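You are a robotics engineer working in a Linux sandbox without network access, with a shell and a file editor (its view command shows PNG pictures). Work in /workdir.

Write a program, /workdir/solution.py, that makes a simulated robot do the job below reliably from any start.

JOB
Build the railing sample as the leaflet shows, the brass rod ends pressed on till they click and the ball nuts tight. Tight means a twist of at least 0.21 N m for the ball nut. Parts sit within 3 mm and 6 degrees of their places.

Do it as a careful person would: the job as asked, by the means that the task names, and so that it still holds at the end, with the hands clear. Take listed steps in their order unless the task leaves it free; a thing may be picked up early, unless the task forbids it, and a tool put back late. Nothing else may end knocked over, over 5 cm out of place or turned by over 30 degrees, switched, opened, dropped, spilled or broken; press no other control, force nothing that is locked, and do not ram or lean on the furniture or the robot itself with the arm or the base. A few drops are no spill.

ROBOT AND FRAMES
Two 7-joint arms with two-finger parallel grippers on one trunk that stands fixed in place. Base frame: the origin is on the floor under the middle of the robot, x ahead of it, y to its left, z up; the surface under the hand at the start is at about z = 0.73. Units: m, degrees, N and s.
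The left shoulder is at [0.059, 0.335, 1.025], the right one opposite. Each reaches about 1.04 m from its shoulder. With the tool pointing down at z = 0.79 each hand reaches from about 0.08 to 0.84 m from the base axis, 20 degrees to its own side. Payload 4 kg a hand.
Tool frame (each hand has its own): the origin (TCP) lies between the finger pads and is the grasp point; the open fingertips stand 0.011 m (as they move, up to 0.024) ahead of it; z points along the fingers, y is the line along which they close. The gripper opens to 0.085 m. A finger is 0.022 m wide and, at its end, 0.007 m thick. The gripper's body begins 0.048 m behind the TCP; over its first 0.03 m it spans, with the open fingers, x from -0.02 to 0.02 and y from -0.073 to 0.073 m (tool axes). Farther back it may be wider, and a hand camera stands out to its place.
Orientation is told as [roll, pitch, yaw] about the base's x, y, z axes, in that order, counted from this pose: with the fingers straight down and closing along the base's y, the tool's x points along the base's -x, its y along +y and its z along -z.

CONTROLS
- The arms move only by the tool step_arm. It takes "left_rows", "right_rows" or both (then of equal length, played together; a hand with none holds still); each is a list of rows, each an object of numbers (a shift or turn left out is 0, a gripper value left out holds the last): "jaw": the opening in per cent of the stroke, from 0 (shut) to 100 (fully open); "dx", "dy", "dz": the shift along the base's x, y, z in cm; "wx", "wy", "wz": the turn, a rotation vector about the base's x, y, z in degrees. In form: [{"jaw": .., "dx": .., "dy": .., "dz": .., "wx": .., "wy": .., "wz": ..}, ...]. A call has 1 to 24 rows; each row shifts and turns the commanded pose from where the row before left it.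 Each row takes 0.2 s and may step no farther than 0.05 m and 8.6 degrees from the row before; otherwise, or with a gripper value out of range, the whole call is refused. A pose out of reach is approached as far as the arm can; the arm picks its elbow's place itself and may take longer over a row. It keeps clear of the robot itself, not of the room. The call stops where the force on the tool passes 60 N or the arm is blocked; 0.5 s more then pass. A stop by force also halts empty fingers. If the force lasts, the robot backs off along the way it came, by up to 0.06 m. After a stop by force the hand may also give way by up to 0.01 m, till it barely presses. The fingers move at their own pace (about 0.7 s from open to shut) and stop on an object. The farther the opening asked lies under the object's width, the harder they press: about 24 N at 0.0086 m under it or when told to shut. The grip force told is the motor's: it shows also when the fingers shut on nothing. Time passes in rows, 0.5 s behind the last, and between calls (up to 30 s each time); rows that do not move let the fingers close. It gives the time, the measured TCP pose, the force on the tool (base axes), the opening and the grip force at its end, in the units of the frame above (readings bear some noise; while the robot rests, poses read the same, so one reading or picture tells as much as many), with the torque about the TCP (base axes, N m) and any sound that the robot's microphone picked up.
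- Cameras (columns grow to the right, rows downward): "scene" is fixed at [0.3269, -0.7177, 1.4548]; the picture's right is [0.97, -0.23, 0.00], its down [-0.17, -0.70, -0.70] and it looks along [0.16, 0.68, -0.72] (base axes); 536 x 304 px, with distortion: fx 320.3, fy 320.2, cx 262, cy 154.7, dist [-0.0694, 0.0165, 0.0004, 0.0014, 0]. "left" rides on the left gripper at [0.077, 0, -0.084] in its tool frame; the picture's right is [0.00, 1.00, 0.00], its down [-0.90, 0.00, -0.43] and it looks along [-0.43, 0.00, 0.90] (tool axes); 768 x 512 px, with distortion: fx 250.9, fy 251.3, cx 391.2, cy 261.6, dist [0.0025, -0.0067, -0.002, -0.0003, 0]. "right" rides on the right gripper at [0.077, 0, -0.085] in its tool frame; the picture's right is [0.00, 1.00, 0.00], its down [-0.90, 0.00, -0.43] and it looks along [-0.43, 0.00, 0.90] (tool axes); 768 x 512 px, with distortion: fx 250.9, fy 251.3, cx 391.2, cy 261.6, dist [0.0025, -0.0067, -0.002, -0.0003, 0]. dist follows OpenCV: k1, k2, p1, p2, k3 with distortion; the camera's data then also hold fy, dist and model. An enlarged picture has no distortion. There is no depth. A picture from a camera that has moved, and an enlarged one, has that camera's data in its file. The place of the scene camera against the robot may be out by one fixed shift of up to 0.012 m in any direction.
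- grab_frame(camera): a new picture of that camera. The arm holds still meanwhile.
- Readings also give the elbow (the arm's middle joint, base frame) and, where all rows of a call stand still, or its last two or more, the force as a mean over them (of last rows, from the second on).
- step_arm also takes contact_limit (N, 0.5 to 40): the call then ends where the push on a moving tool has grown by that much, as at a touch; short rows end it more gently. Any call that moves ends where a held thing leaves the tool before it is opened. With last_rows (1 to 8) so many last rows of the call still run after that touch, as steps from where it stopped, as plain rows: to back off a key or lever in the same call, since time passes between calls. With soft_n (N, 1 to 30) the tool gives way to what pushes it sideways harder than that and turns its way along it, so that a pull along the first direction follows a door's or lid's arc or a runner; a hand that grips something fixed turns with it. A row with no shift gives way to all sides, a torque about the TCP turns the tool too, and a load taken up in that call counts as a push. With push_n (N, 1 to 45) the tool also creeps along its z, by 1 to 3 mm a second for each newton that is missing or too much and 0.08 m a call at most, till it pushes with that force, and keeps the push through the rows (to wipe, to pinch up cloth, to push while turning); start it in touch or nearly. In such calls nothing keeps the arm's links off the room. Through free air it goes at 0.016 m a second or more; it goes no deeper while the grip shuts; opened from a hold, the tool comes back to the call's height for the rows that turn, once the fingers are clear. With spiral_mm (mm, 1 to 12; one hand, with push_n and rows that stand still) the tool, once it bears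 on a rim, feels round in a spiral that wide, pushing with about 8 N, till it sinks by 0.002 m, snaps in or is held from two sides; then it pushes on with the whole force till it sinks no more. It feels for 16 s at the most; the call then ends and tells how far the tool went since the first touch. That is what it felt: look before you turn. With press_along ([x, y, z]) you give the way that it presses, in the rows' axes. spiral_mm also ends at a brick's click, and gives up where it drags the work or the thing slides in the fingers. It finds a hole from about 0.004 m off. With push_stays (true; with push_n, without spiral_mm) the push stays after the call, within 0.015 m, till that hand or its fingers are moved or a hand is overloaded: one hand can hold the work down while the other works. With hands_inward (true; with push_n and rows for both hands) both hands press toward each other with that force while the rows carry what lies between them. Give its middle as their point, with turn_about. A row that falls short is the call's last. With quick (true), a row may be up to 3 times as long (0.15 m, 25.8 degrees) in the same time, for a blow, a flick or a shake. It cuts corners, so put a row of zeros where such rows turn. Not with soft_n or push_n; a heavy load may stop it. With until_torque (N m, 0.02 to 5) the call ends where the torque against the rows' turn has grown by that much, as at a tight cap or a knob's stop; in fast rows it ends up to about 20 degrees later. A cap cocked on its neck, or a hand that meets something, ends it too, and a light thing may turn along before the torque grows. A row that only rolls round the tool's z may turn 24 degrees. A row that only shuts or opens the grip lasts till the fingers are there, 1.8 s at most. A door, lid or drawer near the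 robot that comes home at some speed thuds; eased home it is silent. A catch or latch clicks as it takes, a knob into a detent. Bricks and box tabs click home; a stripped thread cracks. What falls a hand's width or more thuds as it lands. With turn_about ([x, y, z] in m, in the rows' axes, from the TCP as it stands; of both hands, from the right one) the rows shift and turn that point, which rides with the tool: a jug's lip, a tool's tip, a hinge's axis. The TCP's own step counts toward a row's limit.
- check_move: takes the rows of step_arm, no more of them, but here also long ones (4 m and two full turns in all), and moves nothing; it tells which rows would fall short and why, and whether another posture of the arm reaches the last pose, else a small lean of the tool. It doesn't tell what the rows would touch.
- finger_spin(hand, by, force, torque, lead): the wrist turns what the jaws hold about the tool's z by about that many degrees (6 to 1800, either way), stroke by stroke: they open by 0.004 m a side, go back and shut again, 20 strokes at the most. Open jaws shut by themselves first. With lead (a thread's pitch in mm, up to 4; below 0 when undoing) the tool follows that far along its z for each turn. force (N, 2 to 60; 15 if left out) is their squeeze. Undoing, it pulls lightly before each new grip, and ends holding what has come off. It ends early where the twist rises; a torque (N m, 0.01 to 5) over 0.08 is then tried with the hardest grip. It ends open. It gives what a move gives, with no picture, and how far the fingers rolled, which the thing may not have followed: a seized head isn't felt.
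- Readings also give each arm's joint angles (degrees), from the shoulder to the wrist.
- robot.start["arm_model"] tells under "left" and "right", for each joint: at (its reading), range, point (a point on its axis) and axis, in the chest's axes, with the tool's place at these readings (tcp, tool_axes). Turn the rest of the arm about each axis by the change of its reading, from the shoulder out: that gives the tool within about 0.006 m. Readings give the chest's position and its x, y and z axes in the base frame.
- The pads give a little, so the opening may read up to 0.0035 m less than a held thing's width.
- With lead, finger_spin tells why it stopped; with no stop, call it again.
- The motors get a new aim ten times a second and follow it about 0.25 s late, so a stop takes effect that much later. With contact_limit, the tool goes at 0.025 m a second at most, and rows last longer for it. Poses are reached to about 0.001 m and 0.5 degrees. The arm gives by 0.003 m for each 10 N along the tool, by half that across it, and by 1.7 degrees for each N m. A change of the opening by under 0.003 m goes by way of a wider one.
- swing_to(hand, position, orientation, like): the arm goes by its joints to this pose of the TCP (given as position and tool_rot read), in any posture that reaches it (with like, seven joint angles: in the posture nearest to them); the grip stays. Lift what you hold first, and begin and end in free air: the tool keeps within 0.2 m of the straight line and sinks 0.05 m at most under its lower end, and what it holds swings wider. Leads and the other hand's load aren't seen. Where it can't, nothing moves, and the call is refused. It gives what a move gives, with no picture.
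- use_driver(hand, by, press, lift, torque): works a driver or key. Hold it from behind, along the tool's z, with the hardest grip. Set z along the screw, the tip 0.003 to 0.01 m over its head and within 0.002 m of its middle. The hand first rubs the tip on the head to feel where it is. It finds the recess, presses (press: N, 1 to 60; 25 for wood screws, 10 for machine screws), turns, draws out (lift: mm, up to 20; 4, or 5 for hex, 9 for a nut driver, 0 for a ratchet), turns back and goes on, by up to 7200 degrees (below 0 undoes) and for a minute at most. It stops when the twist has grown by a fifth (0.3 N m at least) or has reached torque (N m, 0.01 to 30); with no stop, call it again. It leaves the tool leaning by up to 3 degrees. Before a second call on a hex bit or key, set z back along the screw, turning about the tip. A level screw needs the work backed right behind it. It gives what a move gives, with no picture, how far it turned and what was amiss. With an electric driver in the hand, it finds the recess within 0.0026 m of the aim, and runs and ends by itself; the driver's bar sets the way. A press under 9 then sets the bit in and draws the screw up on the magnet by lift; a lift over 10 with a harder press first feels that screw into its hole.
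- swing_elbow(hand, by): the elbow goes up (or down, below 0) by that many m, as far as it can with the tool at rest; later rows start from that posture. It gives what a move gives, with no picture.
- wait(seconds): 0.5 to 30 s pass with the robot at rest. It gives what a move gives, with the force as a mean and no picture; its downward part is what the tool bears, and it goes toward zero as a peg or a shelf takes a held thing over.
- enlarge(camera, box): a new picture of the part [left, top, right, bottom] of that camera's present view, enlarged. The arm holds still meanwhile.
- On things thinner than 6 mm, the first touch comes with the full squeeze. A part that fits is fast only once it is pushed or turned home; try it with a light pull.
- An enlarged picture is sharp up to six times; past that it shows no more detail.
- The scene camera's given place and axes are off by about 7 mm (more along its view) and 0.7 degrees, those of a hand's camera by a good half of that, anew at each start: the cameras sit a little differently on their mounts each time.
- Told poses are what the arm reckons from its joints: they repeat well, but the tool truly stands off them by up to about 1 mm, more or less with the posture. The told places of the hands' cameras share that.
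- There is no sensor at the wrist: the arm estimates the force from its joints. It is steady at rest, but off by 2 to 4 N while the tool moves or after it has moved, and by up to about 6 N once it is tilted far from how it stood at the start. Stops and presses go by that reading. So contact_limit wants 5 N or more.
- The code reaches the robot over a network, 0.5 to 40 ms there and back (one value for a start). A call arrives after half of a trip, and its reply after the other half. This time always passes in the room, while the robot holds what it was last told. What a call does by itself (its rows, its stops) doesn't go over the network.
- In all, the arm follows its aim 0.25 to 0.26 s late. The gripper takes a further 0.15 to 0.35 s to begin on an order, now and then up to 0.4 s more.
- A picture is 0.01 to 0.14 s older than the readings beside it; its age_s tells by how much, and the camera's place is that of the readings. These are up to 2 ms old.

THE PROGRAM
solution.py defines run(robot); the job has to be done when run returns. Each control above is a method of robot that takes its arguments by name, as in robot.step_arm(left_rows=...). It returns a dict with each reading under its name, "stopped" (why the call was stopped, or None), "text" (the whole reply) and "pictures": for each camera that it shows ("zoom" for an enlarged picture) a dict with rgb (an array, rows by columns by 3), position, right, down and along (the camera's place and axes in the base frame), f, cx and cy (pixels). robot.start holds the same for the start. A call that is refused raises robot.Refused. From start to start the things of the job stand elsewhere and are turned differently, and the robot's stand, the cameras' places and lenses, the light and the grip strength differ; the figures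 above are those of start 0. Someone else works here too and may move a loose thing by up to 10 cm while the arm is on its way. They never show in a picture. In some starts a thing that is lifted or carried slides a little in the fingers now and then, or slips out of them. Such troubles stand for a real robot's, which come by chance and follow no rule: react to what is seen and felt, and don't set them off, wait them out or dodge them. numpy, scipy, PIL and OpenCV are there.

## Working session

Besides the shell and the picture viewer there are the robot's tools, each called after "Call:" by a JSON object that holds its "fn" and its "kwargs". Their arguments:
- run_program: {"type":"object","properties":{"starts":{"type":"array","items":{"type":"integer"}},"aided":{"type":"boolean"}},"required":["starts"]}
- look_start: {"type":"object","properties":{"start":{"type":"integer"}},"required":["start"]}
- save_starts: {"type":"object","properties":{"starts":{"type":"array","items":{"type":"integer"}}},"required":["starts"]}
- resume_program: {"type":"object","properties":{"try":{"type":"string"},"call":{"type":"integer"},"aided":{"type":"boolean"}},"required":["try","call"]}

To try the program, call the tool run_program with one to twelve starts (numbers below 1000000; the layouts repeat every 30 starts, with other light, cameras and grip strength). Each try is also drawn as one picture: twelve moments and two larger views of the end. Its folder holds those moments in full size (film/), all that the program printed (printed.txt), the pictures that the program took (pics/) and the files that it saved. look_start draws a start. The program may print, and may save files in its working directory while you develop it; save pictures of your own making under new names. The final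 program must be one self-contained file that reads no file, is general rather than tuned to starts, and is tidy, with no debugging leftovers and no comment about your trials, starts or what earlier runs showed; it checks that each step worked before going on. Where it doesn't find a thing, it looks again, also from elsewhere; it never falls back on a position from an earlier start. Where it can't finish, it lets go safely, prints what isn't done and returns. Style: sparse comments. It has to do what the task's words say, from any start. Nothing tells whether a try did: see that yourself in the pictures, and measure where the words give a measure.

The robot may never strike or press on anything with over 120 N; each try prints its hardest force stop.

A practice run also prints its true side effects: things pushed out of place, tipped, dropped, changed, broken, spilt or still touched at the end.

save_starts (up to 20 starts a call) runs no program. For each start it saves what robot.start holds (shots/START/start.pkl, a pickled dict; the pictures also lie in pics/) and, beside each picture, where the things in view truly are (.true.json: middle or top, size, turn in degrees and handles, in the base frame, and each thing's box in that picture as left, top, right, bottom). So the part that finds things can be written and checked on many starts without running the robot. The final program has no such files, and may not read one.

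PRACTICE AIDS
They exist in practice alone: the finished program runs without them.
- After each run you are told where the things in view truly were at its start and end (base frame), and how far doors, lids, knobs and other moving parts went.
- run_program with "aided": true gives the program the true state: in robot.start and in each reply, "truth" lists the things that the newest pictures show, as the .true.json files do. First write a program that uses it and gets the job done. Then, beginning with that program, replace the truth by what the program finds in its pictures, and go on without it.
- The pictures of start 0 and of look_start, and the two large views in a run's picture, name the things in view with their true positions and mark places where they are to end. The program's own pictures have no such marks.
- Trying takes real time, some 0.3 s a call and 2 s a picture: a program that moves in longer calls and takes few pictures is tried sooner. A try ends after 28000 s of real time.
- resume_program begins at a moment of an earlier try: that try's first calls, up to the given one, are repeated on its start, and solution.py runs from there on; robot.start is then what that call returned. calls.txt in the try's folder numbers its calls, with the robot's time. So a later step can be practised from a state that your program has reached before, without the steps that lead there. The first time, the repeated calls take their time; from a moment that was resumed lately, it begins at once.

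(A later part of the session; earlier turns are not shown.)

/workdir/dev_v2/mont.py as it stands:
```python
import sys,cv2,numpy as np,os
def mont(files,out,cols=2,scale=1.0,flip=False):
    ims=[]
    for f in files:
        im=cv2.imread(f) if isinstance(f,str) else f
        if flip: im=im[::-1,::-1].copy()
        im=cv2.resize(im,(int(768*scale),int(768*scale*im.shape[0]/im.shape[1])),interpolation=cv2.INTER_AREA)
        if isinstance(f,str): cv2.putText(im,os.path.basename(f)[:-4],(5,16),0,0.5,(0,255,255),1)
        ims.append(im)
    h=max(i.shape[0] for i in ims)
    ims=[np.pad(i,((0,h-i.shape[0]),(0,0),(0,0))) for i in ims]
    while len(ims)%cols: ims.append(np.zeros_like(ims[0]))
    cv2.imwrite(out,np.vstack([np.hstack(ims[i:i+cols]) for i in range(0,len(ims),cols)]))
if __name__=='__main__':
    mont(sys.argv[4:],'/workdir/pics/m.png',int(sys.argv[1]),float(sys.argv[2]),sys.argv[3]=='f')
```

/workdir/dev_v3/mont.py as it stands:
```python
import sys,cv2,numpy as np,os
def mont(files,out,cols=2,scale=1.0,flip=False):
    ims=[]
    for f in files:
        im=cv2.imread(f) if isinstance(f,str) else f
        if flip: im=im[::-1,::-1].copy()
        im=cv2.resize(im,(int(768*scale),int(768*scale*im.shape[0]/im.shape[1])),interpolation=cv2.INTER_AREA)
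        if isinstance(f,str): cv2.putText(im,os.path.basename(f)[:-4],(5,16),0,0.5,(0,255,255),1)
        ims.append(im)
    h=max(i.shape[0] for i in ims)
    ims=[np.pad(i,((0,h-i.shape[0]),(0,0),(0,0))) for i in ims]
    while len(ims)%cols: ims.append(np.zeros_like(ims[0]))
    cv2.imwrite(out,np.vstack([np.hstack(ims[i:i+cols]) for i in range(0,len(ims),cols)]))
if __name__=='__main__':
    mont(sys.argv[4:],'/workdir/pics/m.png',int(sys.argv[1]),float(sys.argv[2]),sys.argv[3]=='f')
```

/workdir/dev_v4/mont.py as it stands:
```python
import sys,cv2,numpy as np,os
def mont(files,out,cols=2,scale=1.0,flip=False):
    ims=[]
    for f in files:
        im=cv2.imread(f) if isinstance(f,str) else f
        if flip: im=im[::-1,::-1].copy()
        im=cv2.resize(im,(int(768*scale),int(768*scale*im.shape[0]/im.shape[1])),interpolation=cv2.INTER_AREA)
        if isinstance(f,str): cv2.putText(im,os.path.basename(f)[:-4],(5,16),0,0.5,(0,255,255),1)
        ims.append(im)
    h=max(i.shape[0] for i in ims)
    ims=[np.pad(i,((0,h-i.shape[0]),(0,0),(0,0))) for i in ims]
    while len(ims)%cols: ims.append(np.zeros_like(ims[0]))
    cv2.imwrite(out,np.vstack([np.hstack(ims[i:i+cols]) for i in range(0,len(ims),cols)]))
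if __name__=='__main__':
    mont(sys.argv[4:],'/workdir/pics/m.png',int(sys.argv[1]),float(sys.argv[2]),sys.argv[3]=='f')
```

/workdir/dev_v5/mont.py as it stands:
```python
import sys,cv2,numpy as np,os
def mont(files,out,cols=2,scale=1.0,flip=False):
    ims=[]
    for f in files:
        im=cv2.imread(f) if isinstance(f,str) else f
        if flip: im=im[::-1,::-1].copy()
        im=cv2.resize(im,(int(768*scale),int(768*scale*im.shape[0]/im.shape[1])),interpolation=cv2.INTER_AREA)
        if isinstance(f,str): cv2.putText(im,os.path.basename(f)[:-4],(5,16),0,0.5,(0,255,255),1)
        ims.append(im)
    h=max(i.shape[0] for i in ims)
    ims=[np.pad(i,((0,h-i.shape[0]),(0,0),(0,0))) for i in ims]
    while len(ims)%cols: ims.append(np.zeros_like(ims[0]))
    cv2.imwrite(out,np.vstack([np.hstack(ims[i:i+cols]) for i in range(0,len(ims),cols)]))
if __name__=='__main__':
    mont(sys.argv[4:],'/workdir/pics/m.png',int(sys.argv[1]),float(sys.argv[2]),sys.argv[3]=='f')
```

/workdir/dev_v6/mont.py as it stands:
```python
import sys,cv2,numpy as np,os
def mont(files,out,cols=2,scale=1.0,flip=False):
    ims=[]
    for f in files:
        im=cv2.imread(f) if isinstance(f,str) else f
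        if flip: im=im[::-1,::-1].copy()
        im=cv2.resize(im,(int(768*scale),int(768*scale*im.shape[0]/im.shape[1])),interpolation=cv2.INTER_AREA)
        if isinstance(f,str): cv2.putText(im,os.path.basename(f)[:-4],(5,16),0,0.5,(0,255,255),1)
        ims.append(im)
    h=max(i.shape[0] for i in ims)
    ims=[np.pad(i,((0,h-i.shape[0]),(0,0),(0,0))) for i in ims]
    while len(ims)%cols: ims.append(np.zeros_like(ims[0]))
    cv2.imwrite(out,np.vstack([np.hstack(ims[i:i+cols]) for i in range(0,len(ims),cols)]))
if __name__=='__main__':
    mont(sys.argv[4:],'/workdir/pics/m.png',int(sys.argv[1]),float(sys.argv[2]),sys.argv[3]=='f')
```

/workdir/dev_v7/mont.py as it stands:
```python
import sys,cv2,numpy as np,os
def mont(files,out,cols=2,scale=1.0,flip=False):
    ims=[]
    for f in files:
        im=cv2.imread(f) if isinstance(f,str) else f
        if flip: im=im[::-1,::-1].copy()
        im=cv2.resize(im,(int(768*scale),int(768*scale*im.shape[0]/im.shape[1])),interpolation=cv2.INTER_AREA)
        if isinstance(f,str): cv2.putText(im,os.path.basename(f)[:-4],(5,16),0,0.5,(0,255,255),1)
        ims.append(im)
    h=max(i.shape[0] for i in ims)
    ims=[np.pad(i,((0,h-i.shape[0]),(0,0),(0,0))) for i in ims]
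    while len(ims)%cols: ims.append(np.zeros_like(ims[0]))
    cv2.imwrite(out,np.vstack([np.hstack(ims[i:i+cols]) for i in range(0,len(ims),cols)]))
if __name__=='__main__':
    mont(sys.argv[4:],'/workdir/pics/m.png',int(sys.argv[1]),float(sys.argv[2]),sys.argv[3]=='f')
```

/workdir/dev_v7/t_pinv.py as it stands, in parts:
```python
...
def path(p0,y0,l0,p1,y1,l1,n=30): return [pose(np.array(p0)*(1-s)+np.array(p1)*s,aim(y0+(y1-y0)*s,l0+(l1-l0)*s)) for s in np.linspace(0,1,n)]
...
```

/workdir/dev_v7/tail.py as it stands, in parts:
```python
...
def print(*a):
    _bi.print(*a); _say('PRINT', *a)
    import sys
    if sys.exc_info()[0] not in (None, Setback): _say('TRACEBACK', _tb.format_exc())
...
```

Call:
{"fn": "run_program", "kwargs": {"starts": [109,120,20,21,22,23,24,25,26,27,28,29]}}

```text
start 109: the program ran to its end; ended at 1507 s after 734 calls; force stops 0; side effects: none; picture: runs/035_start109/film.png
truly, at the start (base frame, m): square post middle [0.535, -0.408, 0.843], turned -91.0 degrees; square cover middle [0.726, 0.156, 0.749], turned 28.0 degrees; brass neck middle [0.49, -0.416, 0.749], turned 127.0 degrees; stepped washer middle [0.583, -0.19, 0.754], turned -90.0 degrees; square post middle [0.651, -0.343, 0.843], turned 27.0 degrees; square cover middle [0.735, 0.04, 0.749], turned -169.0 degrees; brass neck middle [0.497, -0.329, 0.749], turned -21.0 degrees; stepped washer middle [0.583, -0.26, 0.754], turned -90.0 degrees; handrail middle [0.488, 0.01, 0.752], turned -90.0 degrees; cross rod middle [0.507, 0.298, 0.759], turned 0.0 degrees; cross rod middle [0.567, 0.298, 0.759], turned 0.0 degrees; cross rod middle [0.627, 0.298, 0.759], turned 0.0 degrees; ball nut middle [0.528, -0.242, 0.763], turned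 -168.0 degrees; ball nut middle [0.723, -0.343, 0.763], turned -15.0 degrees; brass rod end middle [0.452, -0.367, 0.752], turned -138.0 degrees; brass rod end middle [0.419, -0.296, 0.752], turned -82.0 degrees
truly, at the end (base frame, m): square post middle [0.632, 0.09, 0.855], turned 88.0 degrees; square cover middle [0.629, -0.069, 0.761], turned 88.0 degrees; brass neck middle [0.629, -0.069, 0.911], turned 97.0 degrees; stepped washer middle [0.629, -0.07, 0.942], turned -100.0 degrees; square post middle [0.628, -0.07, 0.855], turned 88.0 degrees; square cover middle [0.632, 0.091, 0.761], turned 179.0 degrees; brass neck middle [0.632, 0.091, 0.911], turned -15.0 degrees; stepped washer middle [0.632, 0.09, 0.942], turned -79.0 degrees; handrail middle [0.63, 0.01, 0.928], turned 89.0 degrees; cross rod middle [0.63, 0.008, 0.808], turned -2.0 degrees; cross rod middle [0.631, 0.008, 0.841], turned -2.0 degrees; cross rod middle [0.63, 0.008, 0.874], turned -2.0 degrees; ball nut middle [0.628, -0.07, 0.968], turned -56.0 degrees; ball nut middle [0.632, 0.09, 0.968], turned 140.0 degrees; brass rod end middle [0.627, -0.096, 0.808], turned 178.0 degrees; brass rod end middle [0.627, -0.096, 0.874], turned 179.0 degrees
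end 1: the end slipped out
nut 1: the nut slipped out
the sample is built

start 120: the program ran to its end; ended at 1464 s after 768 calls; force stops 0; side effects: none; picture: runs/035_start120/film.png
truly, at the start (base frame, m): square post middle [0.348, -0.026, 0.843], turned 15.0 degrees; square cover middle [0.532, 0.13, 0.749], turned -117.0 degrees; brass neck middle [0.284, -0.382, 0.749], turned -96.0 degrees; stepped washer middle [0.383, -0.19, 0.754], turned -90.0 degrees; square post middle [0.533, 0.025, 0.843], turned 174.0 degrees; square cover middle [0.553, 0.383, 0.749], turned 132.0 degrees; brass neck middle [0.225, -0.073, 0.749], turned -98.0 degrees; stepped washer middle [0.383, -0.26, 0.754], turned -90.0 degrees; handrail middle [0.288, 0.01, 0.752], turned -90.0 degrees; cross rod middle [0.307, 0.298, 0.759], turned 0.0 degrees; cross rod middle [0.367, 0.298, 0.759], turned 0.0 degrees; cross rod middle [0.427, 0.298, 0.759], turned 0.0 degrees; ball nut middle [0.585, -0.138, 0.763], turned 171.0 degrees; ball nut middle [0.462, -0.31, 0.763], turned -136.0 degrees; brass rod end middle [0.288, -0.224, 0.752], turned 14.0 degrees; brass rod end middle [0.608, -0.3, 0.752], turned -60.0 degrees
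truly, at the end (base frame, m): square post middle [0.428, 0.086, 0.855], turned 90.0 degrees; square cover middle [0.428, -0.074, 0.761], turned 0.0 degrees; brass neck middle [0.428, -0.074, 0.911], turned -65.0 degrees; stepped washer middle [0.428, 0.086, 0.942], turned -60.0 degrees; square post middle [0.428, -0.074, 0.855], turned 89.0 degrees; square cover middle [0.428, 0.086, 0.761], turned 180.0 degrees; brass neck middle [0.428, 0.086, 0.911], turned -143.0 degrees; stepped washer middle [0.428, -0.074, 0.942], turned -115.0 degrees; handrail middle [0.429, 0.006, 0.928], turned -90.0 degrees; cross rod middle [0.428, 0.003, 0.874], turned 0.0 degrees; cross rod middle [0.428, 0.004, 0.808], turned 0.0 degrees; cross rod middle [0.428, 0.003, 0.841], turned 0.0 degrees; ball nut middle [0.428, 0.086, 0.968], turned 61.0 degrees; ball nut middle [0.428, -0.074, 0.968], turned -80.0 degrees; brass rod end middle [0.428, -0.101, 0.808], turned 0.0 degrees; brass rod end middle [0.427, -0.101, 0.841], turned 179.0 degrees
rod 3: the rod would not go home
rod 3: the rod would not go home
rod 3: the rod would not go home
the sample is built

start 20: the program ran to its end; ended at 1406 s after 697 calls; force stops 0; side effects: none; picture: runs/035_start20/film.png
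truly, at the start (base frame, m): square post middle [0.8, -0.29, 0.745], turned -89.0 degrees; square cover middle [0.585, -0.071, 0.749], turned 2.0 degrees; brass neck middle [0.654, -0.076, 0.749], turned 171.0 degrees; stepped washer middle [0.433, -0.19, 0.754], turned -90.0 degrees; square post middle [0.282, -0.322, 0.843], turned 159.0 degrees; square cover middle [0.544, 0.414, 0.749], turned -20.0 degrees; brass neck middle [0.488, -0.217, 0.749], turned -15.0 degrees; stepped washer middle [0.433, -0.26, 0.754], turned -90.0 degrees; handrail middle [0.291, -0.025, 0.752], turned 95.0 degrees; cross rod middle [0.357, 0.298, 0.759], turned 0.0 degrees; cross rod middle [0.417, 0.298, 0.759], turned 0.0 degrees; cross rod middle [0.477, 0.298, 0.759], turned 0.0 degrees; ball nut middle [0.562, -0.391, 0.763], turned -41.0 degrees; ball nut middle [0.48, -0.321, 0.763], turned -136.0 degrees; brass rod end middle [0.653, -0.144, 0.752], turned 5.0 degrees; brass rod end middle [0.316, -0.225, 0.752], turned 61.0 degrees
truly, at the end (base frame, m): square post middle [0.478, -0.07, 0.855], turned 89.0 degrees; square cover middle [0.478, 0.089, 0.761], turned -90.0 degrees; brass neck middle [0.479, 0.089, 0.911], turned 172.0 degrees; stepped washer middle [0.479, 0.089, 0.942], turned -128.0 degrees; square post middle [0.479, 0.089, 0.855], turned 90.0 degrees; square cover middle [0.478, -0.071, 0.761], turned 180.0 degrees; brass neck middle [0.478, -0.07, 0.911], turned -27.0 degrees; stepped washer middle [0.479, -0.071, 0.942], turned -54.0 degrees; handrail middle [0.479, 0.01, 0.928], turned 90.0 degrees; cross rod middle [0.478, 0.007, 0.808], turned 0.0 degrees; cross rod middle [0.478, 0.007, 0.841], turned 0.0 degrees; cross rod middle [0.478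, 0.008, 0.874], turned -1.0 degrees; ball nut middle [0.479, -0.07, 0.968], turned -77.0 degrees; ball nut middle [0.479, 0.089, 0.968], turned 41.0 degrees; brass rod end middle [0.478, -0.097, 0.874], turned 0.0 degrees; brass rod end middle [0.478, -0.097, 0.841], turned 180.0 degrees
end 1: the end does not lie as it seemed to
end 3: the end is not where it seemed to be
the sample is built

start 21: the program ran to its end; ended at 1201 s after 613 calls; force stops 0; side effects: none; picture: runs/035_start21/film.png
truly, at the start (base frame, m): square post middle [0.652, -0.15, 0.843], turned -62.0 degrees; square cover middle [0.483, 0.062, 0.749], turned -87.0 degrees; brass neck middle [0.741, -0.073, 0.749], turned -57.0 degrees; stepped washer middle [0.533, -0.24, 0.754], turned -90.0 degrees; square post middle [0.711, -0.39, 0.843], turned 93.0 degrees; square cover middle [0.726, 0.06, 0.749], turned -68.0 degrees; brass neck middle [0.504, -0.167, 0.749], turned 147.0 degrees; stepped washer middle [0.533, -0.31, 0.754], turned -90.0 degrees; handrail middle [0.391, 0.082, 0.752], turned -88.0 degrees; cross rod middle [0.457, 0.248, 0.759], turned 0.0 degrees; cross rod middle [0.517, 0.248, 0.759], turned 0.0 degrees; cross rod middle [0.577, 0.248, 0.759], turned 0.0 degrees; ball nut middle [0.433, -0.444, 0.763], turned -174.0 degrees; ball nut middle [0.434, -0.295, 0.763], turned 70.0 degrees; brass rod end middle [0.372, -0.224, 0.752], turned 134.0 degrees; brass rod end middle [0.458, -0.191, 0.752], turned 118.0 degrees
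truly, at the end (base frame, m): square post middle [0.578, 0.04, 0.855], turned -91.0 degrees; square cover middle [0.578, 0.04, 0.761], turned -90.0 degrees; brass neck middle [0.576, -0.12, 0.911], turned -57.0 degrees; stepped washer middle [0.579, 0.04, 0.942], turned -131.0 degrees; square post middle [0.577, -0.12, 0.855], turned -91.0 degrees; square cover middle [0.577, -0.12, 0.761], turned 0.0 degrees; brass neck middle [0.578, 0.04, 0.911], turned 120.0 degrees; stepped washer middle [0.578, -0.12, 0.942], turned -99.0 degrees; handrail middle [0.578, -0.04, 0.928], turned -91.0 degrees; cross rod middle [0.578, -0.042, 0.808], turned -1.0 degrees; cross rod middle [0.578, -0.042, 0.841], turned -1.0 degrees; cross rod middle [0.577, -0.042, 0.874], turned -1.0 degrees; ball nut middle [0.578, 0.04, 0.968], turned 176.0 degrees; ball nut middle [0.577, -0.12, 0.968], turned -2.0 degrees; brass rod end middle [0.577, -0.146, 0.808], turned 179.0 degrees; brass rod end middle [0.577, -0.146, 0.841], turned 0.0 degrees
the sample is built

start 22: the program ran to its end; ended at 1234 s after 625 calls; force stops 0; side effects: none; picture: runs/035_start22/film.png
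truly, at the start (base frame, m): square post middle [0.58, -0.401, 0.843], turned -56.0 degrees; square cover middle [0.722, 0.411, 0.749], turned 5.0 degrees; brass neck middle [0.488, -0.409, 0.749], turned -80.0 degrees; stepped washer middle [0.583, -0.19, 0.754], turned -90.0 degrees; square post middle [0.793, -0.289, 0.843], turned 178.0 degrees; square cover middle [0.717, 0.204, 0.749], turned 126.0 degrees; brass neck middle [0.727, -0.239, 0.749], turned -164.0 degrees; stepped washer middle [0.583, -0.26, 0.754], turned -90.0 degrees; handrail middle [0.508, 0.055, 0.752], turned -107.0 degrees; cross rod middle [0.507, 0.298, 0.759], turned 0.0 degrees; cross rod middle [0.567, 0.298, 0.759], turned 0.0 degrees; cross rod middle [0.627, 0.298, 0.759], turned 0.0 degrees; ball nut middle [0.645, -0.392, 0.763], turned -107.0 degrees; ball nut middle [0.486, -0.236, 0.763], turned -139.0 degrees; brass rod end middle [0.457, -0.166, 0.752], turned 95.0 degrees; brass rod end middle [0.755, -0.127, 0.752], turned 142.0 degrees
truly, at the end (base frame, m): square post middle [0.628, 0.09, 0.855], turned 90.0 degrees; square cover middle [0.627, 0.089, 0.761], turned 180.0 degrees; brass neck middle [0.629, 0.09, 0.911], turned -13.0 degrees; stepped washer middle [0.627, -0.069, 0.942], turned -89.0 degrees; square post middle [0.627, -0.07, 0.855], turned -91.0 degrees; square cover middle [0.627, -0.07, 0.761], turned 180.0 degrees; brass neck middle [0.628, -0.07, 0.911], turned 168.0 degrees; stepped washer middle [0.629, 0.09, 0.942], turned -60.0 degrees; handrail middle [0.628, 0.01, 0.928], turned 90.0 degrees; cross rod middle [0.628, 0.007, 0.808], turned -1.0 degrees; cross rod middle [0.627, 0.007, 0.841], turned -1.0 degrees; cross rod middle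 [0.628, 0.007, 0.874], turned -1.0 degrees; ball nut middle [0.627, -0.07, 0.968], turned -59.0 degrees; ball nut middle [0.628, 0.09, 0.968], turned 172.0 degrees; brass rod end middle [0.626, -0.097, 0.874], turned -1.0 degrees; brass rod end middle [0.627, -0.097, 0.808], turned 0.0 degrees
the sample is built

start 23: the program ran to its end; ended at 1329 s after 690 calls; force stops 0; side effects: none; picture: runs/035_start23/film.png
truly, at the start (base frame, m): square post middle [0.586, 0.062, 0.843], turned 103.0 degrees; square cover middle [0.543, 0.273, 0.749], turned -15.0 degrees; brass neck middle [0.615, 0.163, 0.749], turned 14.0 degrees; stepped washer middle [0.433, -0.14, 0.754], turned -90.0 degrees; square post middle [0.515, -0.106, 0.843], turned 179.0 degrees; square cover middle [0.654, 0.369, 0.749], turned 139.0 degrees; brass neck middle [0.565, -0.002, 0.749], turned -21.0 degrees; stepped washer middle [0.433, -0.21, 0.754], turned -90.0 degrees; handrail middle [0.299, 0.179, 0.752], turned -92.0 degrees; cross rod middle [0.357, 0.348, 0.759], turned 0.0 degrees; cross rod middle [0.417, 0.348, 0.759], turned 0.0 degrees; cross rod middle [0.477, 0.348, 0.759], turned 0.0 degrees; ball nut middle [0.302, -0.324, 0.763], turned -145.0 degrees; ball nut middle [0.658, -0.229, 0.763], turned -140.0 degrees; brass rod end middle [0.542, -0.328, 0.752], turned -92.0 degrees; brass rod end middle [0.47, -0.284, 0.752], turned 151.0 degrees
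truly, at the end (base frame, m): square post middle [0.478, -0.02, 0.855], turned 89.0 degrees; square cover middle [0.478, -0.019, 0.761], turned -90.0 degrees; brass neck middle [0.478, -0.019, 0.911], turned 21.0 degrees; stepped washer middle [0.479, 0.14, 0.942], turned -36.0 degrees; square post middle [0.478, 0.14, 0.855], turned 89.0 degrees; square cover middle [0.479, 0.14, 0.761], turned 0.0 degrees; brass neck middle [0.478, 0.14, 0.911], turned 4.0 degrees; stepped washer middle [0.478, -0.019, 0.942], turned -106.0 degrees; handrail middle [0.479, 0.061, 0.928], turned -91.0 degrees; cross rod middle [0.479, 0.058, 0.808], turned 0.0 degrees; cross rod middle [0.479, 0.058, 0.841], turned 0.0 degrees; cross rod middle [0.479, 0.058, 0.874], turned 0.0 degrees; ball nut middle [0.478, -0.02, 0.968], turned 154.0 degrees; ball nut middle [0.478, 0.14, 0.968], turned -145.0 degrees; brass rod end middle [0.478, -0.046, 0.874], turned -180.0 degrees; brass rod end middle [0.478, -0.046, 0.841], turned 180.0 degrees
cover 2: the cover does not lie as it seemed to
cover 2: the cover is not where it seemed to be
end 1: the end slipped out
the sample is built

start 24: the program ran to its end; ended at 1843 s after 902 calls; force stops 0; side effects: none; picture: runs/035_start24/film.png
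truly, at the start (base frame, m): square post middle [0.703, -0.28, 0.843], turned -141.0 degrees; square cover middle [0.382, 0.213, 0.749], turned 180.0 degrees; brass neck middle [0.474, -0.261, 0.749], turned -14.0 degrees; stepped washer middle [0.533, -0.24, 0.754], turned -90.0 degrees; square post middle [0.614, -0.351, 0.843], turned 16.0 degrees; square cover middle [0.677, 0.115, 0.749], turned -70.0 degrees; brass neck middle [0.775, -0.378, 0.743], turned 93.0 degrees; stepped washer middle [0.533, -0.31, 0.754], turned -90.0 degrees; handrail middle [0.415, -0.088, 0.752], turned -88.0 degrees; cross rod middle [0.457, 0.247, 0.759], turned 0.0 degrees; cross rod middle [0.517, 0.247, 0.759], turned 0.0 degrees; cross rod middle [0.577, 0.247, 0.759], turned 0.0 degrees; ball nut middle [0.572, -0.418, 0.763], turned -161.0 degrees; ball nut middle [0.38, -0.413, 0.763], turned 65.0 degrees; brass rod end middle [0.391, -0.31, 0.752], turned 51.0 degrees; brass rod end middle [0.648, -0.187, 0.752], turned -95.0 degrees
truly, at the end (base frame, m): square post middle [0.578, -0.12, 0.855], turned -91.0 degrees; square cover middle [0.578, -0.119, 0.761], turned -90.0 degrees; brass neck middle [0.579, -0.119, 0.911], turned -58.0 degrees; stepped washer middle [0.578, -0.12, 0.942], turned -58.0 degrees; square post middle [0.579, 0.04, 0.855], turned 89.0 degrees; square cover middle [0.578, 0.04, 0.761], turned -90.0 degrees; brass neck middle [0.579, 0.04, 0.911], turned 101.0 degrees; stepped washer middle [0.578, 0.04, 0.942], turned -138.0 degrees; handrail middle [0.579, -0.041, 0.928], turned -90.0 degrees; cross rod middle [0.578, -0.042, 0.808], turned -1.0 degrees; cross rod middle [0.578, -0.042, 0.841], turned -1.0 degrees; cross rod middle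 [0.578, -0.042, 0.874], turned -1.0 degrees; ball nut middle [0.578, -0.12, 0.968], turned -55.0 degrees; ball nut middle [0.579, 0.04, 0.968], turned 138.0 degrees; brass rod end middle [0.578, -0.146, 0.841], turned 180.0 degrees; brass rod end middle [0.577, -0.146, 0.808], turned -1.0 degrees
end 2: the end slipped out
neck 1: the neck does not lie as it seemed to
neck 2: the neck is not where it seemed to be
neck 2: the neck slipped out
rail 1: the rail slipped out
washer 1: the washer slipped out
washer 2: the washer slipped out
nut 1: the nut slipped out
the sample is built

start 25: the program ran to its end; ended at 1584 s after 775 calls; force stops 1, the hardest at 69 N; side effects: none; picture: runs/035_start25/film.png
truly, at the start (base frame, m): square post middle [0.619, 0.093, 0.843], turned 110.0 degrees; square cover middle [0.64, 0.469, 0.749], turned 96.0 degrees; brass neck middle [0.613, -0.068, 0.749], turned -52.0 degrees; stepped washer middle [0.483, -0.09, 0.754], turned -90.0 degrees; square post middle [0.449, 0.018, 0.843], turned -136.0 degrees; square cover middle [0.654, 0.214, 0.749], turned -176.0 degrees; brass neck middle [0.723, -0.155, 0.743], turned -146.0 degrees; stepped washer middle [0.483, -0.16, 0.754], turned -90.0 degrees; handrail middle [0.388, 0.11, 0.752], turned -90.0 degrees; cross rod middle [0.407, 0.398, 0.759], turned 0.0 degrees; cross rod middle [0.467, 0.398, 0.759], turned 0.0 degrees; cross rod middle [0.527, 0.398, 0.759], turned 0.0 degrees; ball nut middle [0.587, -0.268, 0.763], turned 96.0 degrees; ball nut middle [0.546, -0.114, 0.763], turned -48.0 degrees; brass rod end middle [0.632, -0.25, 0.752], turned -136.0 degrees; brass rod end middle [0.329, 0.099, 0.752], turned -161.0 degrees
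truly, at the end (base frame, m): square post middle [0.528, 0.03, 0.855], turned 89.0 degrees; square cover middle [0.528, 0.03, 0.761], turned 180.0 degrees; brass neck middle [0.528, 0.19, 0.911], turned -29.0 degrees; stepped washer middle [0.529, 0.189, 0.942], turned -82.0 degrees; square post middle [0.528, 0.19, 0.855], turned -91.0 degrees; square cover middle [0.528, 0.19, 0.761], turned 180.0 degrees; brass neck middle [0.528, 0.031, 0.911], turned -82.0 degrees; stepped washer middle [0.528, 0.03, 0.942], turned -103.0 degrees; handrail middle [0.528, 0.11, 0.928], turned -90.0 degrees; cross rod middle [0.528, 0.108, 0.808], turned -1.0 degrees; cross rod middle [0.528, 0.108, 0.841], turned -1.0 degrees; cross rod middle [0.528, 0.108, 0.874], turned -1.0 degrees; ball nut middle [0.528, 0.03, 0.968], turned 51.0 degrees; ball nut middle [0.528, 0.19, 0.968], turned -80.0 degrees; brass rod end middle [0.527, 0.004, 0.841], turned 180.0 degrees; brass rod end middle [0.527, 0.004, 0.808], turned -1.0 degrees
neck 2: the hand did not reach its place
nut 2: the nut is not where it seemed to be
the sample is built

start 26: the program ran to its end; ended at 1987 s after 855 calls; force stops 0; side effects: none; picture: runs/035_start26/film.png
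truly, at the start (base frame, m): square post middle [0.684, -0.128, 0.843], turned -105.0 degrees; square cover middle [0.75, 0.48, 0.749], turned 2.0 degrees; brass neck middle [0.605, -0.15, 0.749], turned -138.0 degrees; stepped washer middle [0.533, -0.09, 0.754], turned -90.0 degrees; square post middle [0.483, -0.262, 0.843], turned -99.0 degrees; square cover middle [0.389, 0.439, 0.749], turned -113.0 degrees; brass neck middle [0.679, -0.244, 0.749], turned -93.0 degrees; stepped washer middle [0.533, -0.16, 0.754], turned -90.0 degrees; handrail middle [0.676, 0.101, 0.752], turned -83.0 degrees; cross rod middle [0.457, 0.398, 0.759], turned 0.0 degrees; cross rod middle [0.517, 0.398, 0.759], turned 0.0 degrees; cross rod middle [0.577, 0.398, 0.759], turned 0.0 degrees; ball nut middle [0.389, -0.17, 0.763], turned -117.0 degrees; ball nut middle [0.376, -0.056, 0.763], turned 176.0 degrees; brass rod end middle [0.49, 0.111, 0.752], turned 63.0 degrees; brass rod end middle [0.624, -0.3, 0.752], turned -22.0 degrees
truly, at the end (base frame, m): square post middle [0.578, 0.19, 0.855], turned -90.0 degrees; square cover middle [0.578, 0.189, 0.761], turned -180.0 degrees; brass neck middle [0.578, 0.19, 0.911], turned -161.0 degrees; stepped washer middle [0.579, 0.19, 0.942], turned -136.0 degrees; square post middle [0.578, 0.03, 0.855], turned -90.0 degrees; square cover middle [0.578, 0.029, 0.761], turned 0.0 degrees; brass neck middle [0.577, 0.03, 0.911], turned -158.0 degrees; stepped washer middle [0.533, -0.16, 0.754], turned -90.0 degrees; handrail middle [0.579, 0.109, 0.928], turned -90.0 degrees; cross rod middle [0.578, 0.107, 0.808], turned 0.0 degrees; cross rod middle [0.578, 0.108, 0.841], turned 0.0 degrees; cross rod middle [0.578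, 0.108, 0.874], turned 0.0 degrees; ball nut middle [0.389, -0.17, 0.763], turned -117.0 degrees; ball nut middle [0.376, -0.056, 0.763], turned 176.0 degrees; brass rod end middle [0.578, 0.003, 0.841], turned 0.0 degrees; brass rod end middle [0.578, 0.003, 0.808], turned 0.0 degrees
washer 1: the washer slipped out
washer 1: the washer is not where it seemed to be
washer 1: the washer is not where it seemed to be
washer 1: the washer is not where it seemed to be
washer 1: the washer is not where it seemed to be
washer 1: the washer is not where it seemed to be
washer 2: the washer is not where it seemed to be
washer 2: the washer is not where it seemed to be
washer 2: the washer is not where it seemed to be
washer 2: the washer is not where it seemed to be
washer 2: the washer is not where it seemed to be
washer 2: the washer is not where it seemed to be
washer 2: there is no way to grip the washer
washer 2: there is no way to grip the washer
washer 2: there is no way to grip the washer
washer 2: there is no way to grip the washer
washer 2: the washer is not where it seemed to be
washer 2: the washer is not where it seemed to be
washer 2 could not be fitted
not done: washer 2, nut 1, nut 2

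start 27: the program ran to its end; ended at 1374 s after 677 calls; force stops 0; side effects: none; picture: runs/035_start27/film.png
truly, at the start (base frame, m): square post middle [0.449, -0.265, 0.843], turned 32.0 degrees; square cover middle [0.577, 0.106, 0.749], turned 115.0 degrees; brass neck middle [0.322, -0.416, 0.749], turned 115.0 degrees; stepped washer middle [0.383, -0.19, 0.754], turned -90.0 degrees; square post middle [0.273, -0.315, 0.843], turned 39.0 degrees; square cover middle [0.635, 0.281, 0.744], turned 158.0 degrees; brass neck middle [0.568, 0.017, 0.749], turned 38.0 degrees; stepped washer middle [0.383, -0.26, 0.754], turned -90.0 degrees; handrail middle [0.288, 0.01, 0.752], turned -90.0 degrees; cross rod middle [0.307, 0.298, 0.759], turned 0.0 degrees; cross rod middle [0.367, 0.298, 0.759], turned 0.0 degrees; cross rod middle [0.427, 0.298, 0.759], turned 0.0 degrees; ball nut middle [0.234, -0.188, 0.763], turned -162.0 degrees; ball nut middle [0.387, -0.401, 0.763], turned -148.0 degrees; brass rod end middle [0.277, -0.384, 0.752], turned -123.0 degrees; brass rod end middle [0.51, -0.412, 0.752], turned -162.0 degrees
truly, at the end (base frame, m): square post middle [0.427, 0.091, 0.855], turned 88.0 degrees; square cover middle [0.427, 0.091, 0.761], turned -1.0 degrees; brass neck middle [0.423, -0.068, 0.911], turned 130.0 degrees; stepped washer middle [0.423, -0.069, 0.942], turned -115.0 degrees; square post middle [0.423, -0.069, 0.855], turned -92.0 degrees; square cover middle [0.423, -0.069, 0.761], turned -91.0 degrees; brass neck middle [0.427, 0.091, 0.911], turned 36.0 degrees; stepped washer middle [0.427, 0.092, 0.942], turned -31.0 degrees; handrail middle [0.425, 0.012, 0.928], turned -92.0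 degrees; cross rod middle [0.425, 0.009, 0.874], turned -1.0 degrees; cross rod middle [0.425, 0.009, 0.808], turned -1.0 degrees; cross rod middle [0.426, 0.009, 0.841], turned -1.0 degrees; ball nut middle [0.423, -0.069, 0.968], turned -152.0 degrees; ball nut middle [0.427, 0.091, 0.968], turned -91.0 degrees; brass rod end middle [0.423, -0.095, 0.841], turned -1.0 degrees; brass rod end middle [0.422, -0.095, 0.808], turned -1.0 degrees
cover 2: the cover is not where it seemed to be
the sample is built

start 28: the program ran to its end; ended at 1395 s after 749 calls; force stops 0; side effects: none; picture: runs/035_start28/film.png
truly, at the start (base frame, m): square post middle [0.306, -0.284, 0.843], turned -20.0 degrees; square cover middle [0.574, -0.018, 0.749], turned -147.0 degrees; brass neck middle [0.254, -0.217, 0.749], turned -84.0 degrees; stepped washer middle [0.383, -0.24, 0.754], turned -90.0 degrees; square post middle [0.488, -0.405, 0.843], turned 138.0 degrees; square cover middle [0.568, 0.09, 0.749], turned -152.0 degrees; brass neck middle [0.334, -0.42, 0.749], turned 61.0 degrees; stepped washer middle [0.383, -0.31, 0.754], turned -90.0 degrees; handrail middle [0.288, -0.04, 0.752], turned -90.0 degrees; cross rod middle [0.307, 0.248, 0.759], turned 0.0 degrees; cross rod middle [0.367, 0.248, 0.759], turned 0.0 degrees; cross rod middle [0.427, 0.248, 0.759], turned 0.0 degrees; ball nut middle [0.636, -0.368, 0.746], turned -76.0 degrees; ball nut middle [0.24, -0.396, 0.763], turned -162.0 degrees; brass rod end middle [0.333, -0.127, 0.752], turned -16.0 degrees; brass rod end middle [0.458, -0.333, 0.752], turned 79.0 degrees
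truly, at the end (base frame, m): square post middle [0.428, -0.122, 0.855], turned -91.0 degrees; square cover middle [0.428, 0.037, 0.761], turned 90.0 degrees; stepped washer middle [0.429, -0.122, 0.942], turned -78.0 degrees; square post middle [0.428, 0.038, 0.855], turned 90.0 degrees; square cover middle [0.428, -0.122, 0.761], turned -180.0 degrees; brass neck middle [0.428, 0.038, 0.911], turned -6.0 degrees; stepped washer middle [0.428, 0.038, 0.942], turned -72.0 degrees; handrail middle [0.428, -0.041, 0.928], turned -90.0 degrees; cross rod middle [0.428, -0.044, 0.874], turned 0.0 degrees; cross rod middle [0.428, -0.044, 0.808], turned 0.0 degrees; cross rod middle [0.428, -0.044, 0.841], turned -1.0 degrees; ball nut middle [0.428, -0.122, 0.968], turned -138.0 degrees; ball nut middle [0.428, 0.038, 0.968], turned -99.0 degrees; brass rod end middle [0.427, -0.148, 0.874], turned 0.0 degrees; brass rod end middle [0.428, -0.148, 0.808], turned 180.0 degrees; brass rod end middle [0.427, -0.148, 0.841], turned 0.0 degrees
rod 3: the rod would not go home
the sample is built

start 29: the program ran to its end; ended at 1438 s after 711 calls; force stops 0; side effects: none; picture: runs/035_start29/film.png
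truly, at the start (base frame, m): square post middle [0.797, -0.146, 0.843], turned -132.0 degrees; square cover middle [0.715, -0.055, 0.749], turned -12.0 degrees; brass neck middle [0.637, -0.298, 0.749], turned 168.0 degrees; stepped washer middle [0.583, -0.19, 0.754], turned -90.0 degrees; square post middle [0.453, -0.236, 0.843], turned -126.0 degrees; square cover middle [0.754, 0.371, 0.749], turned -75.0 degrees; brass neck middle [0.423, -0.335, 0.749], turned -178.0 degrees; stepped washer middle [0.583, -0.26, 0.754], turned -90.0 degrees; handrail middle [0.488, 0.01, 0.752], turned -90.0 degrees; cross rod middle [0.507, 0.298, 0.759], turned 0.0 degrees; cross rod middle [0.567, 0.298, 0.759], turned 0.0 degrees; cross rod middle [0.627, 0.298, 0.759], turned 0.0 degrees; ball nut middle [0.586, -0.441, 0.745], turned 2.0 degrees; ball nut middle [0.834, -0.323, 0.751], turned -98.0 degrees; brass rod end middle [0.7, -0.2, 0.752], turned -114.0 degrees; brass rod end middle [0.535, -0.129, 0.752], turned 34.0 degrees
truly, at the end (base frame, m): square post middle [0.628, -0.07, 0.855], turned -90.0 degrees; square cover middle [0.628, -0.07, 0.761], turned 90.0 degrees; brass neck middle [0.629, 0.09, 0.911], turned 175.0 degrees; stepped washer middle [0.629, -0.07, 0.942], turned -72.0 degrees; square post middle [0.628, 0.09, 0.855], turned -90.0 degrees; square cover middle [0.628, 0.09, 0.761], turned -90.0 degrees; brass neck middle [0.629, -0.07, 0.911], turned -123.0 degrees; stepped washer middle [0.628, 0.089, 0.942], turned -85.0 degrees; handrail middle [0.629, 0.009, 0.928], turned 90.0 degrees; cross rod middle [0.628, 0.008, 0.808], turned 0.0 degrees; cross rod middle [0.628, 0.008, 0.841], turned 0.0 degrees; cross rod middle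 [0.629, 0.008, 0.874], turned 0.0 degrees; ball nut middle [0.629, 0.09, 0.968], turned 60.0 degrees; ball nut middle [0.629, -0.07, 0.968], turned 62.0 degrees; brass rod end middle [0.628, -0.097, 0.808], turned 0.0 degrees; brass rod end middle [0.628, -0.096, 0.841], turned 0.0 degrees
neck 2: the neck does not lie as it seemed to
neck 2: the neck is not where it seemed to be
the sample is built
```

View /workdir/runs/035_start26/film.png

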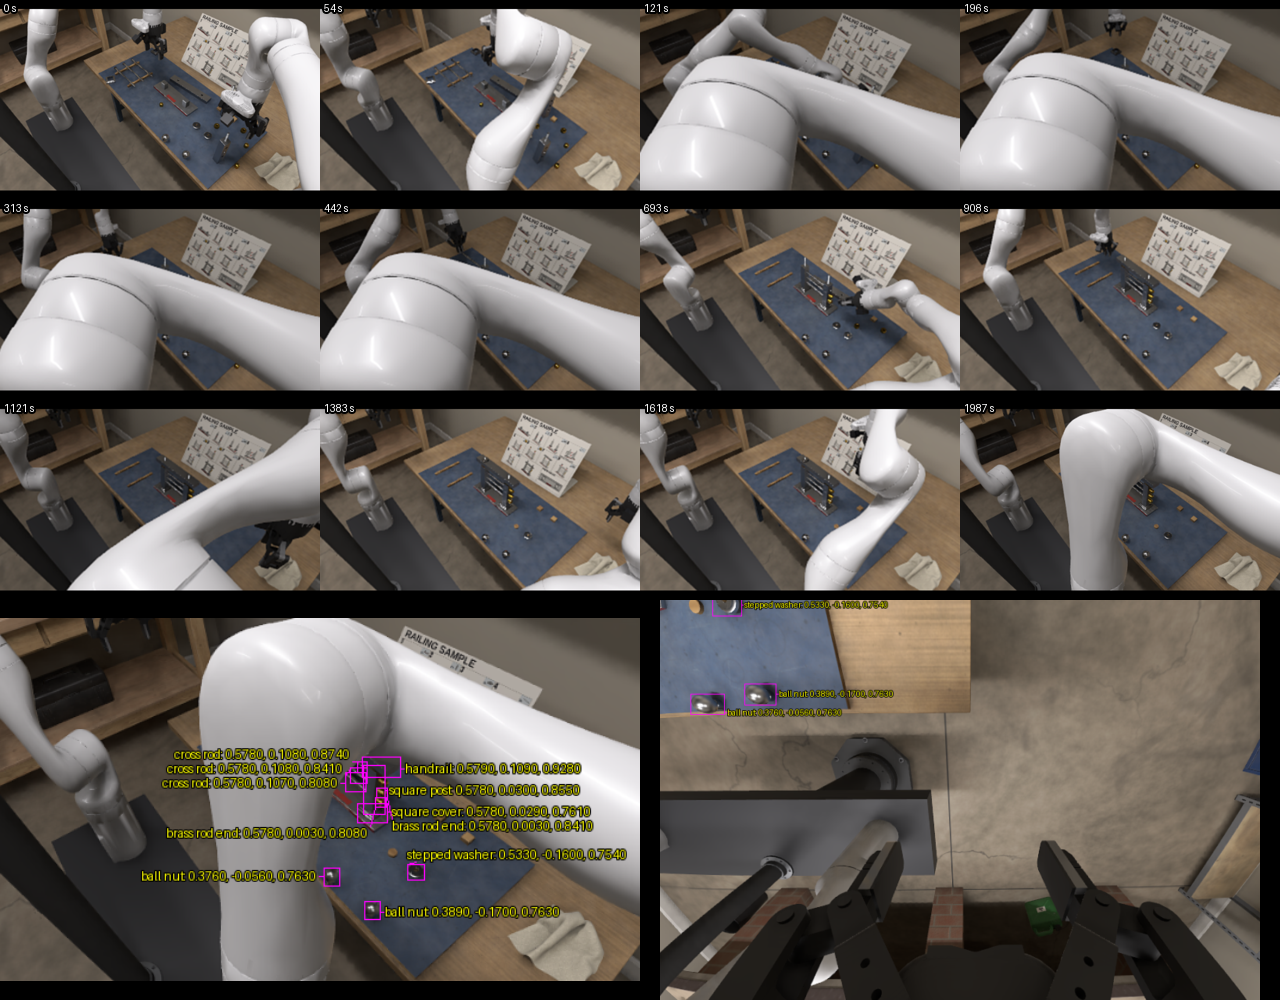

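```bash
cd /workdir; ls runs/035_start26; ls runs/035_start26/pics | wc -l; ls runs/035_start26/pics | sed -n '1,8p;300,310p'; cat runs/035_start26/pics/$(ls runs/035_start26/pics | grep json | sed -n 100p); grep -n -v 'step_arm$\|enlarge$' runs/035_start26/calls.txt | head -30; grep -v 'step_arm$\|enlarge$' runs/035_start25/calls.txt | head
```

```text
calls.txt
film
film.png
pics
printed.txt
solution.py
534
000_left.json
000_left.png
000_right.json
000_right.png
000_scene.json
000_scene.png
005_zoom.json
005_zoom.png
613_zoom.png
616_zoom.json
616_zoom.png
618_zoom.json
618_zoom.png
620_zoom.json
620_zoom.png
622_zoom.json
622_zoom.png
625_zoom.json
625_zoom.png
{"position": [0.6332, 0.2862, 0.9476], "right": [-0.8658, -0.5005, 0.0023], "down": [-0.405, 0.7033, 0.5843], "along": [-0.2941, 0.505, -0.8116], "f": 883.8, "cx": 363.5, "cy": 441.7, "age_s": 0.048}429:429 884.2 s wait
444:444 923.3 s wait
477:477 987.6 s wait
508:508 1057.9 s wait
540:540 1119.2 s swing_to
541:541 1121.2 s swing_to
544:544 1129.9 s wait
577:577 1203.4 s wait
646:646 1368.1 s wait
662:662 1410.0 s wait
678:678 1449.0 s wait
710:710 1541.8 s wait
726:726 1584.1 s wait
758:758 1648.3 s wait
789:789 1738.9 s wait
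797:797 1783.2 s wait
805:805 1827.4 s wait
811:811 1866.8 s wait
821:821 1917.5 s wait
853:853 1982.5 s wait
434 915.8 s wait
641 1300.0 s wait
```

```bash
cd /workdir; python - <<'E'
import sys,glob; sys.path.insert(0,'dev')
from mont import mont
fs=sorted(glob.glob('runs/035_start26/pics/*_zoom.png')); n=lambda f:int(f.split('/')[-1][:3])
print([n(f) for f in fs if n(f)>410])
mont([f for f in fs if 415<n(f)<=480][:24],'pics/m.png',5,0.36)
mont([f for f in fs if 645<n(f)][:30],'pics/m2.png',6,0.3)
E
```

```text
[418, 421, 423, 426, 434, 443, 446, 448, 451, 457, 466, 468, 471, 480, 483, 485, 488, 490, 492, 496, 498, 501, 503, 505, 507, 509, 513, 515, 517, 519, 522, 524, 526, 530, 532, 534, 536, 538, 541, 543, 546, 548, 550, 552, 554, 556, 558, 562, 565, 567, 569, 571, 573, 575, 578, 580, 582, 584, 587, 590, 596, 600, 602, 605, 607, 609, 611, 613, 616, 618, 620, 622, 625, 628, 630, 634, 637, 639, 641, 643, 645, 647, 650, 652, 654, 657, 659, 661, 664, 667, 669, 672, 674, 678, 685, 693, 696, 698, 701, 705, 708, 711, 713, 715, 718, 722, 725, 727, 729, 731, 734, 738, 742, 744, 746, 748, 750, 752, 755, 757, 759, 761, 763, 765, 768, 772, 774, 777, 779, 781, 784, 788, 790, 793, 795, 797, 799, 801, 804, 807, 809, 811, 813, 815, 817, 821, 823, 825, 827, 829, 831, 833, 836, 838, 840, 842, 844, 846, 849, 853, 855, 857, 861, 863, 865, 870, 872, 876, 878, 880, 882, 886, 889, 892, 894, 896, 898, 900, 903, 905, 907, 909, 911, 913, 915]
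```

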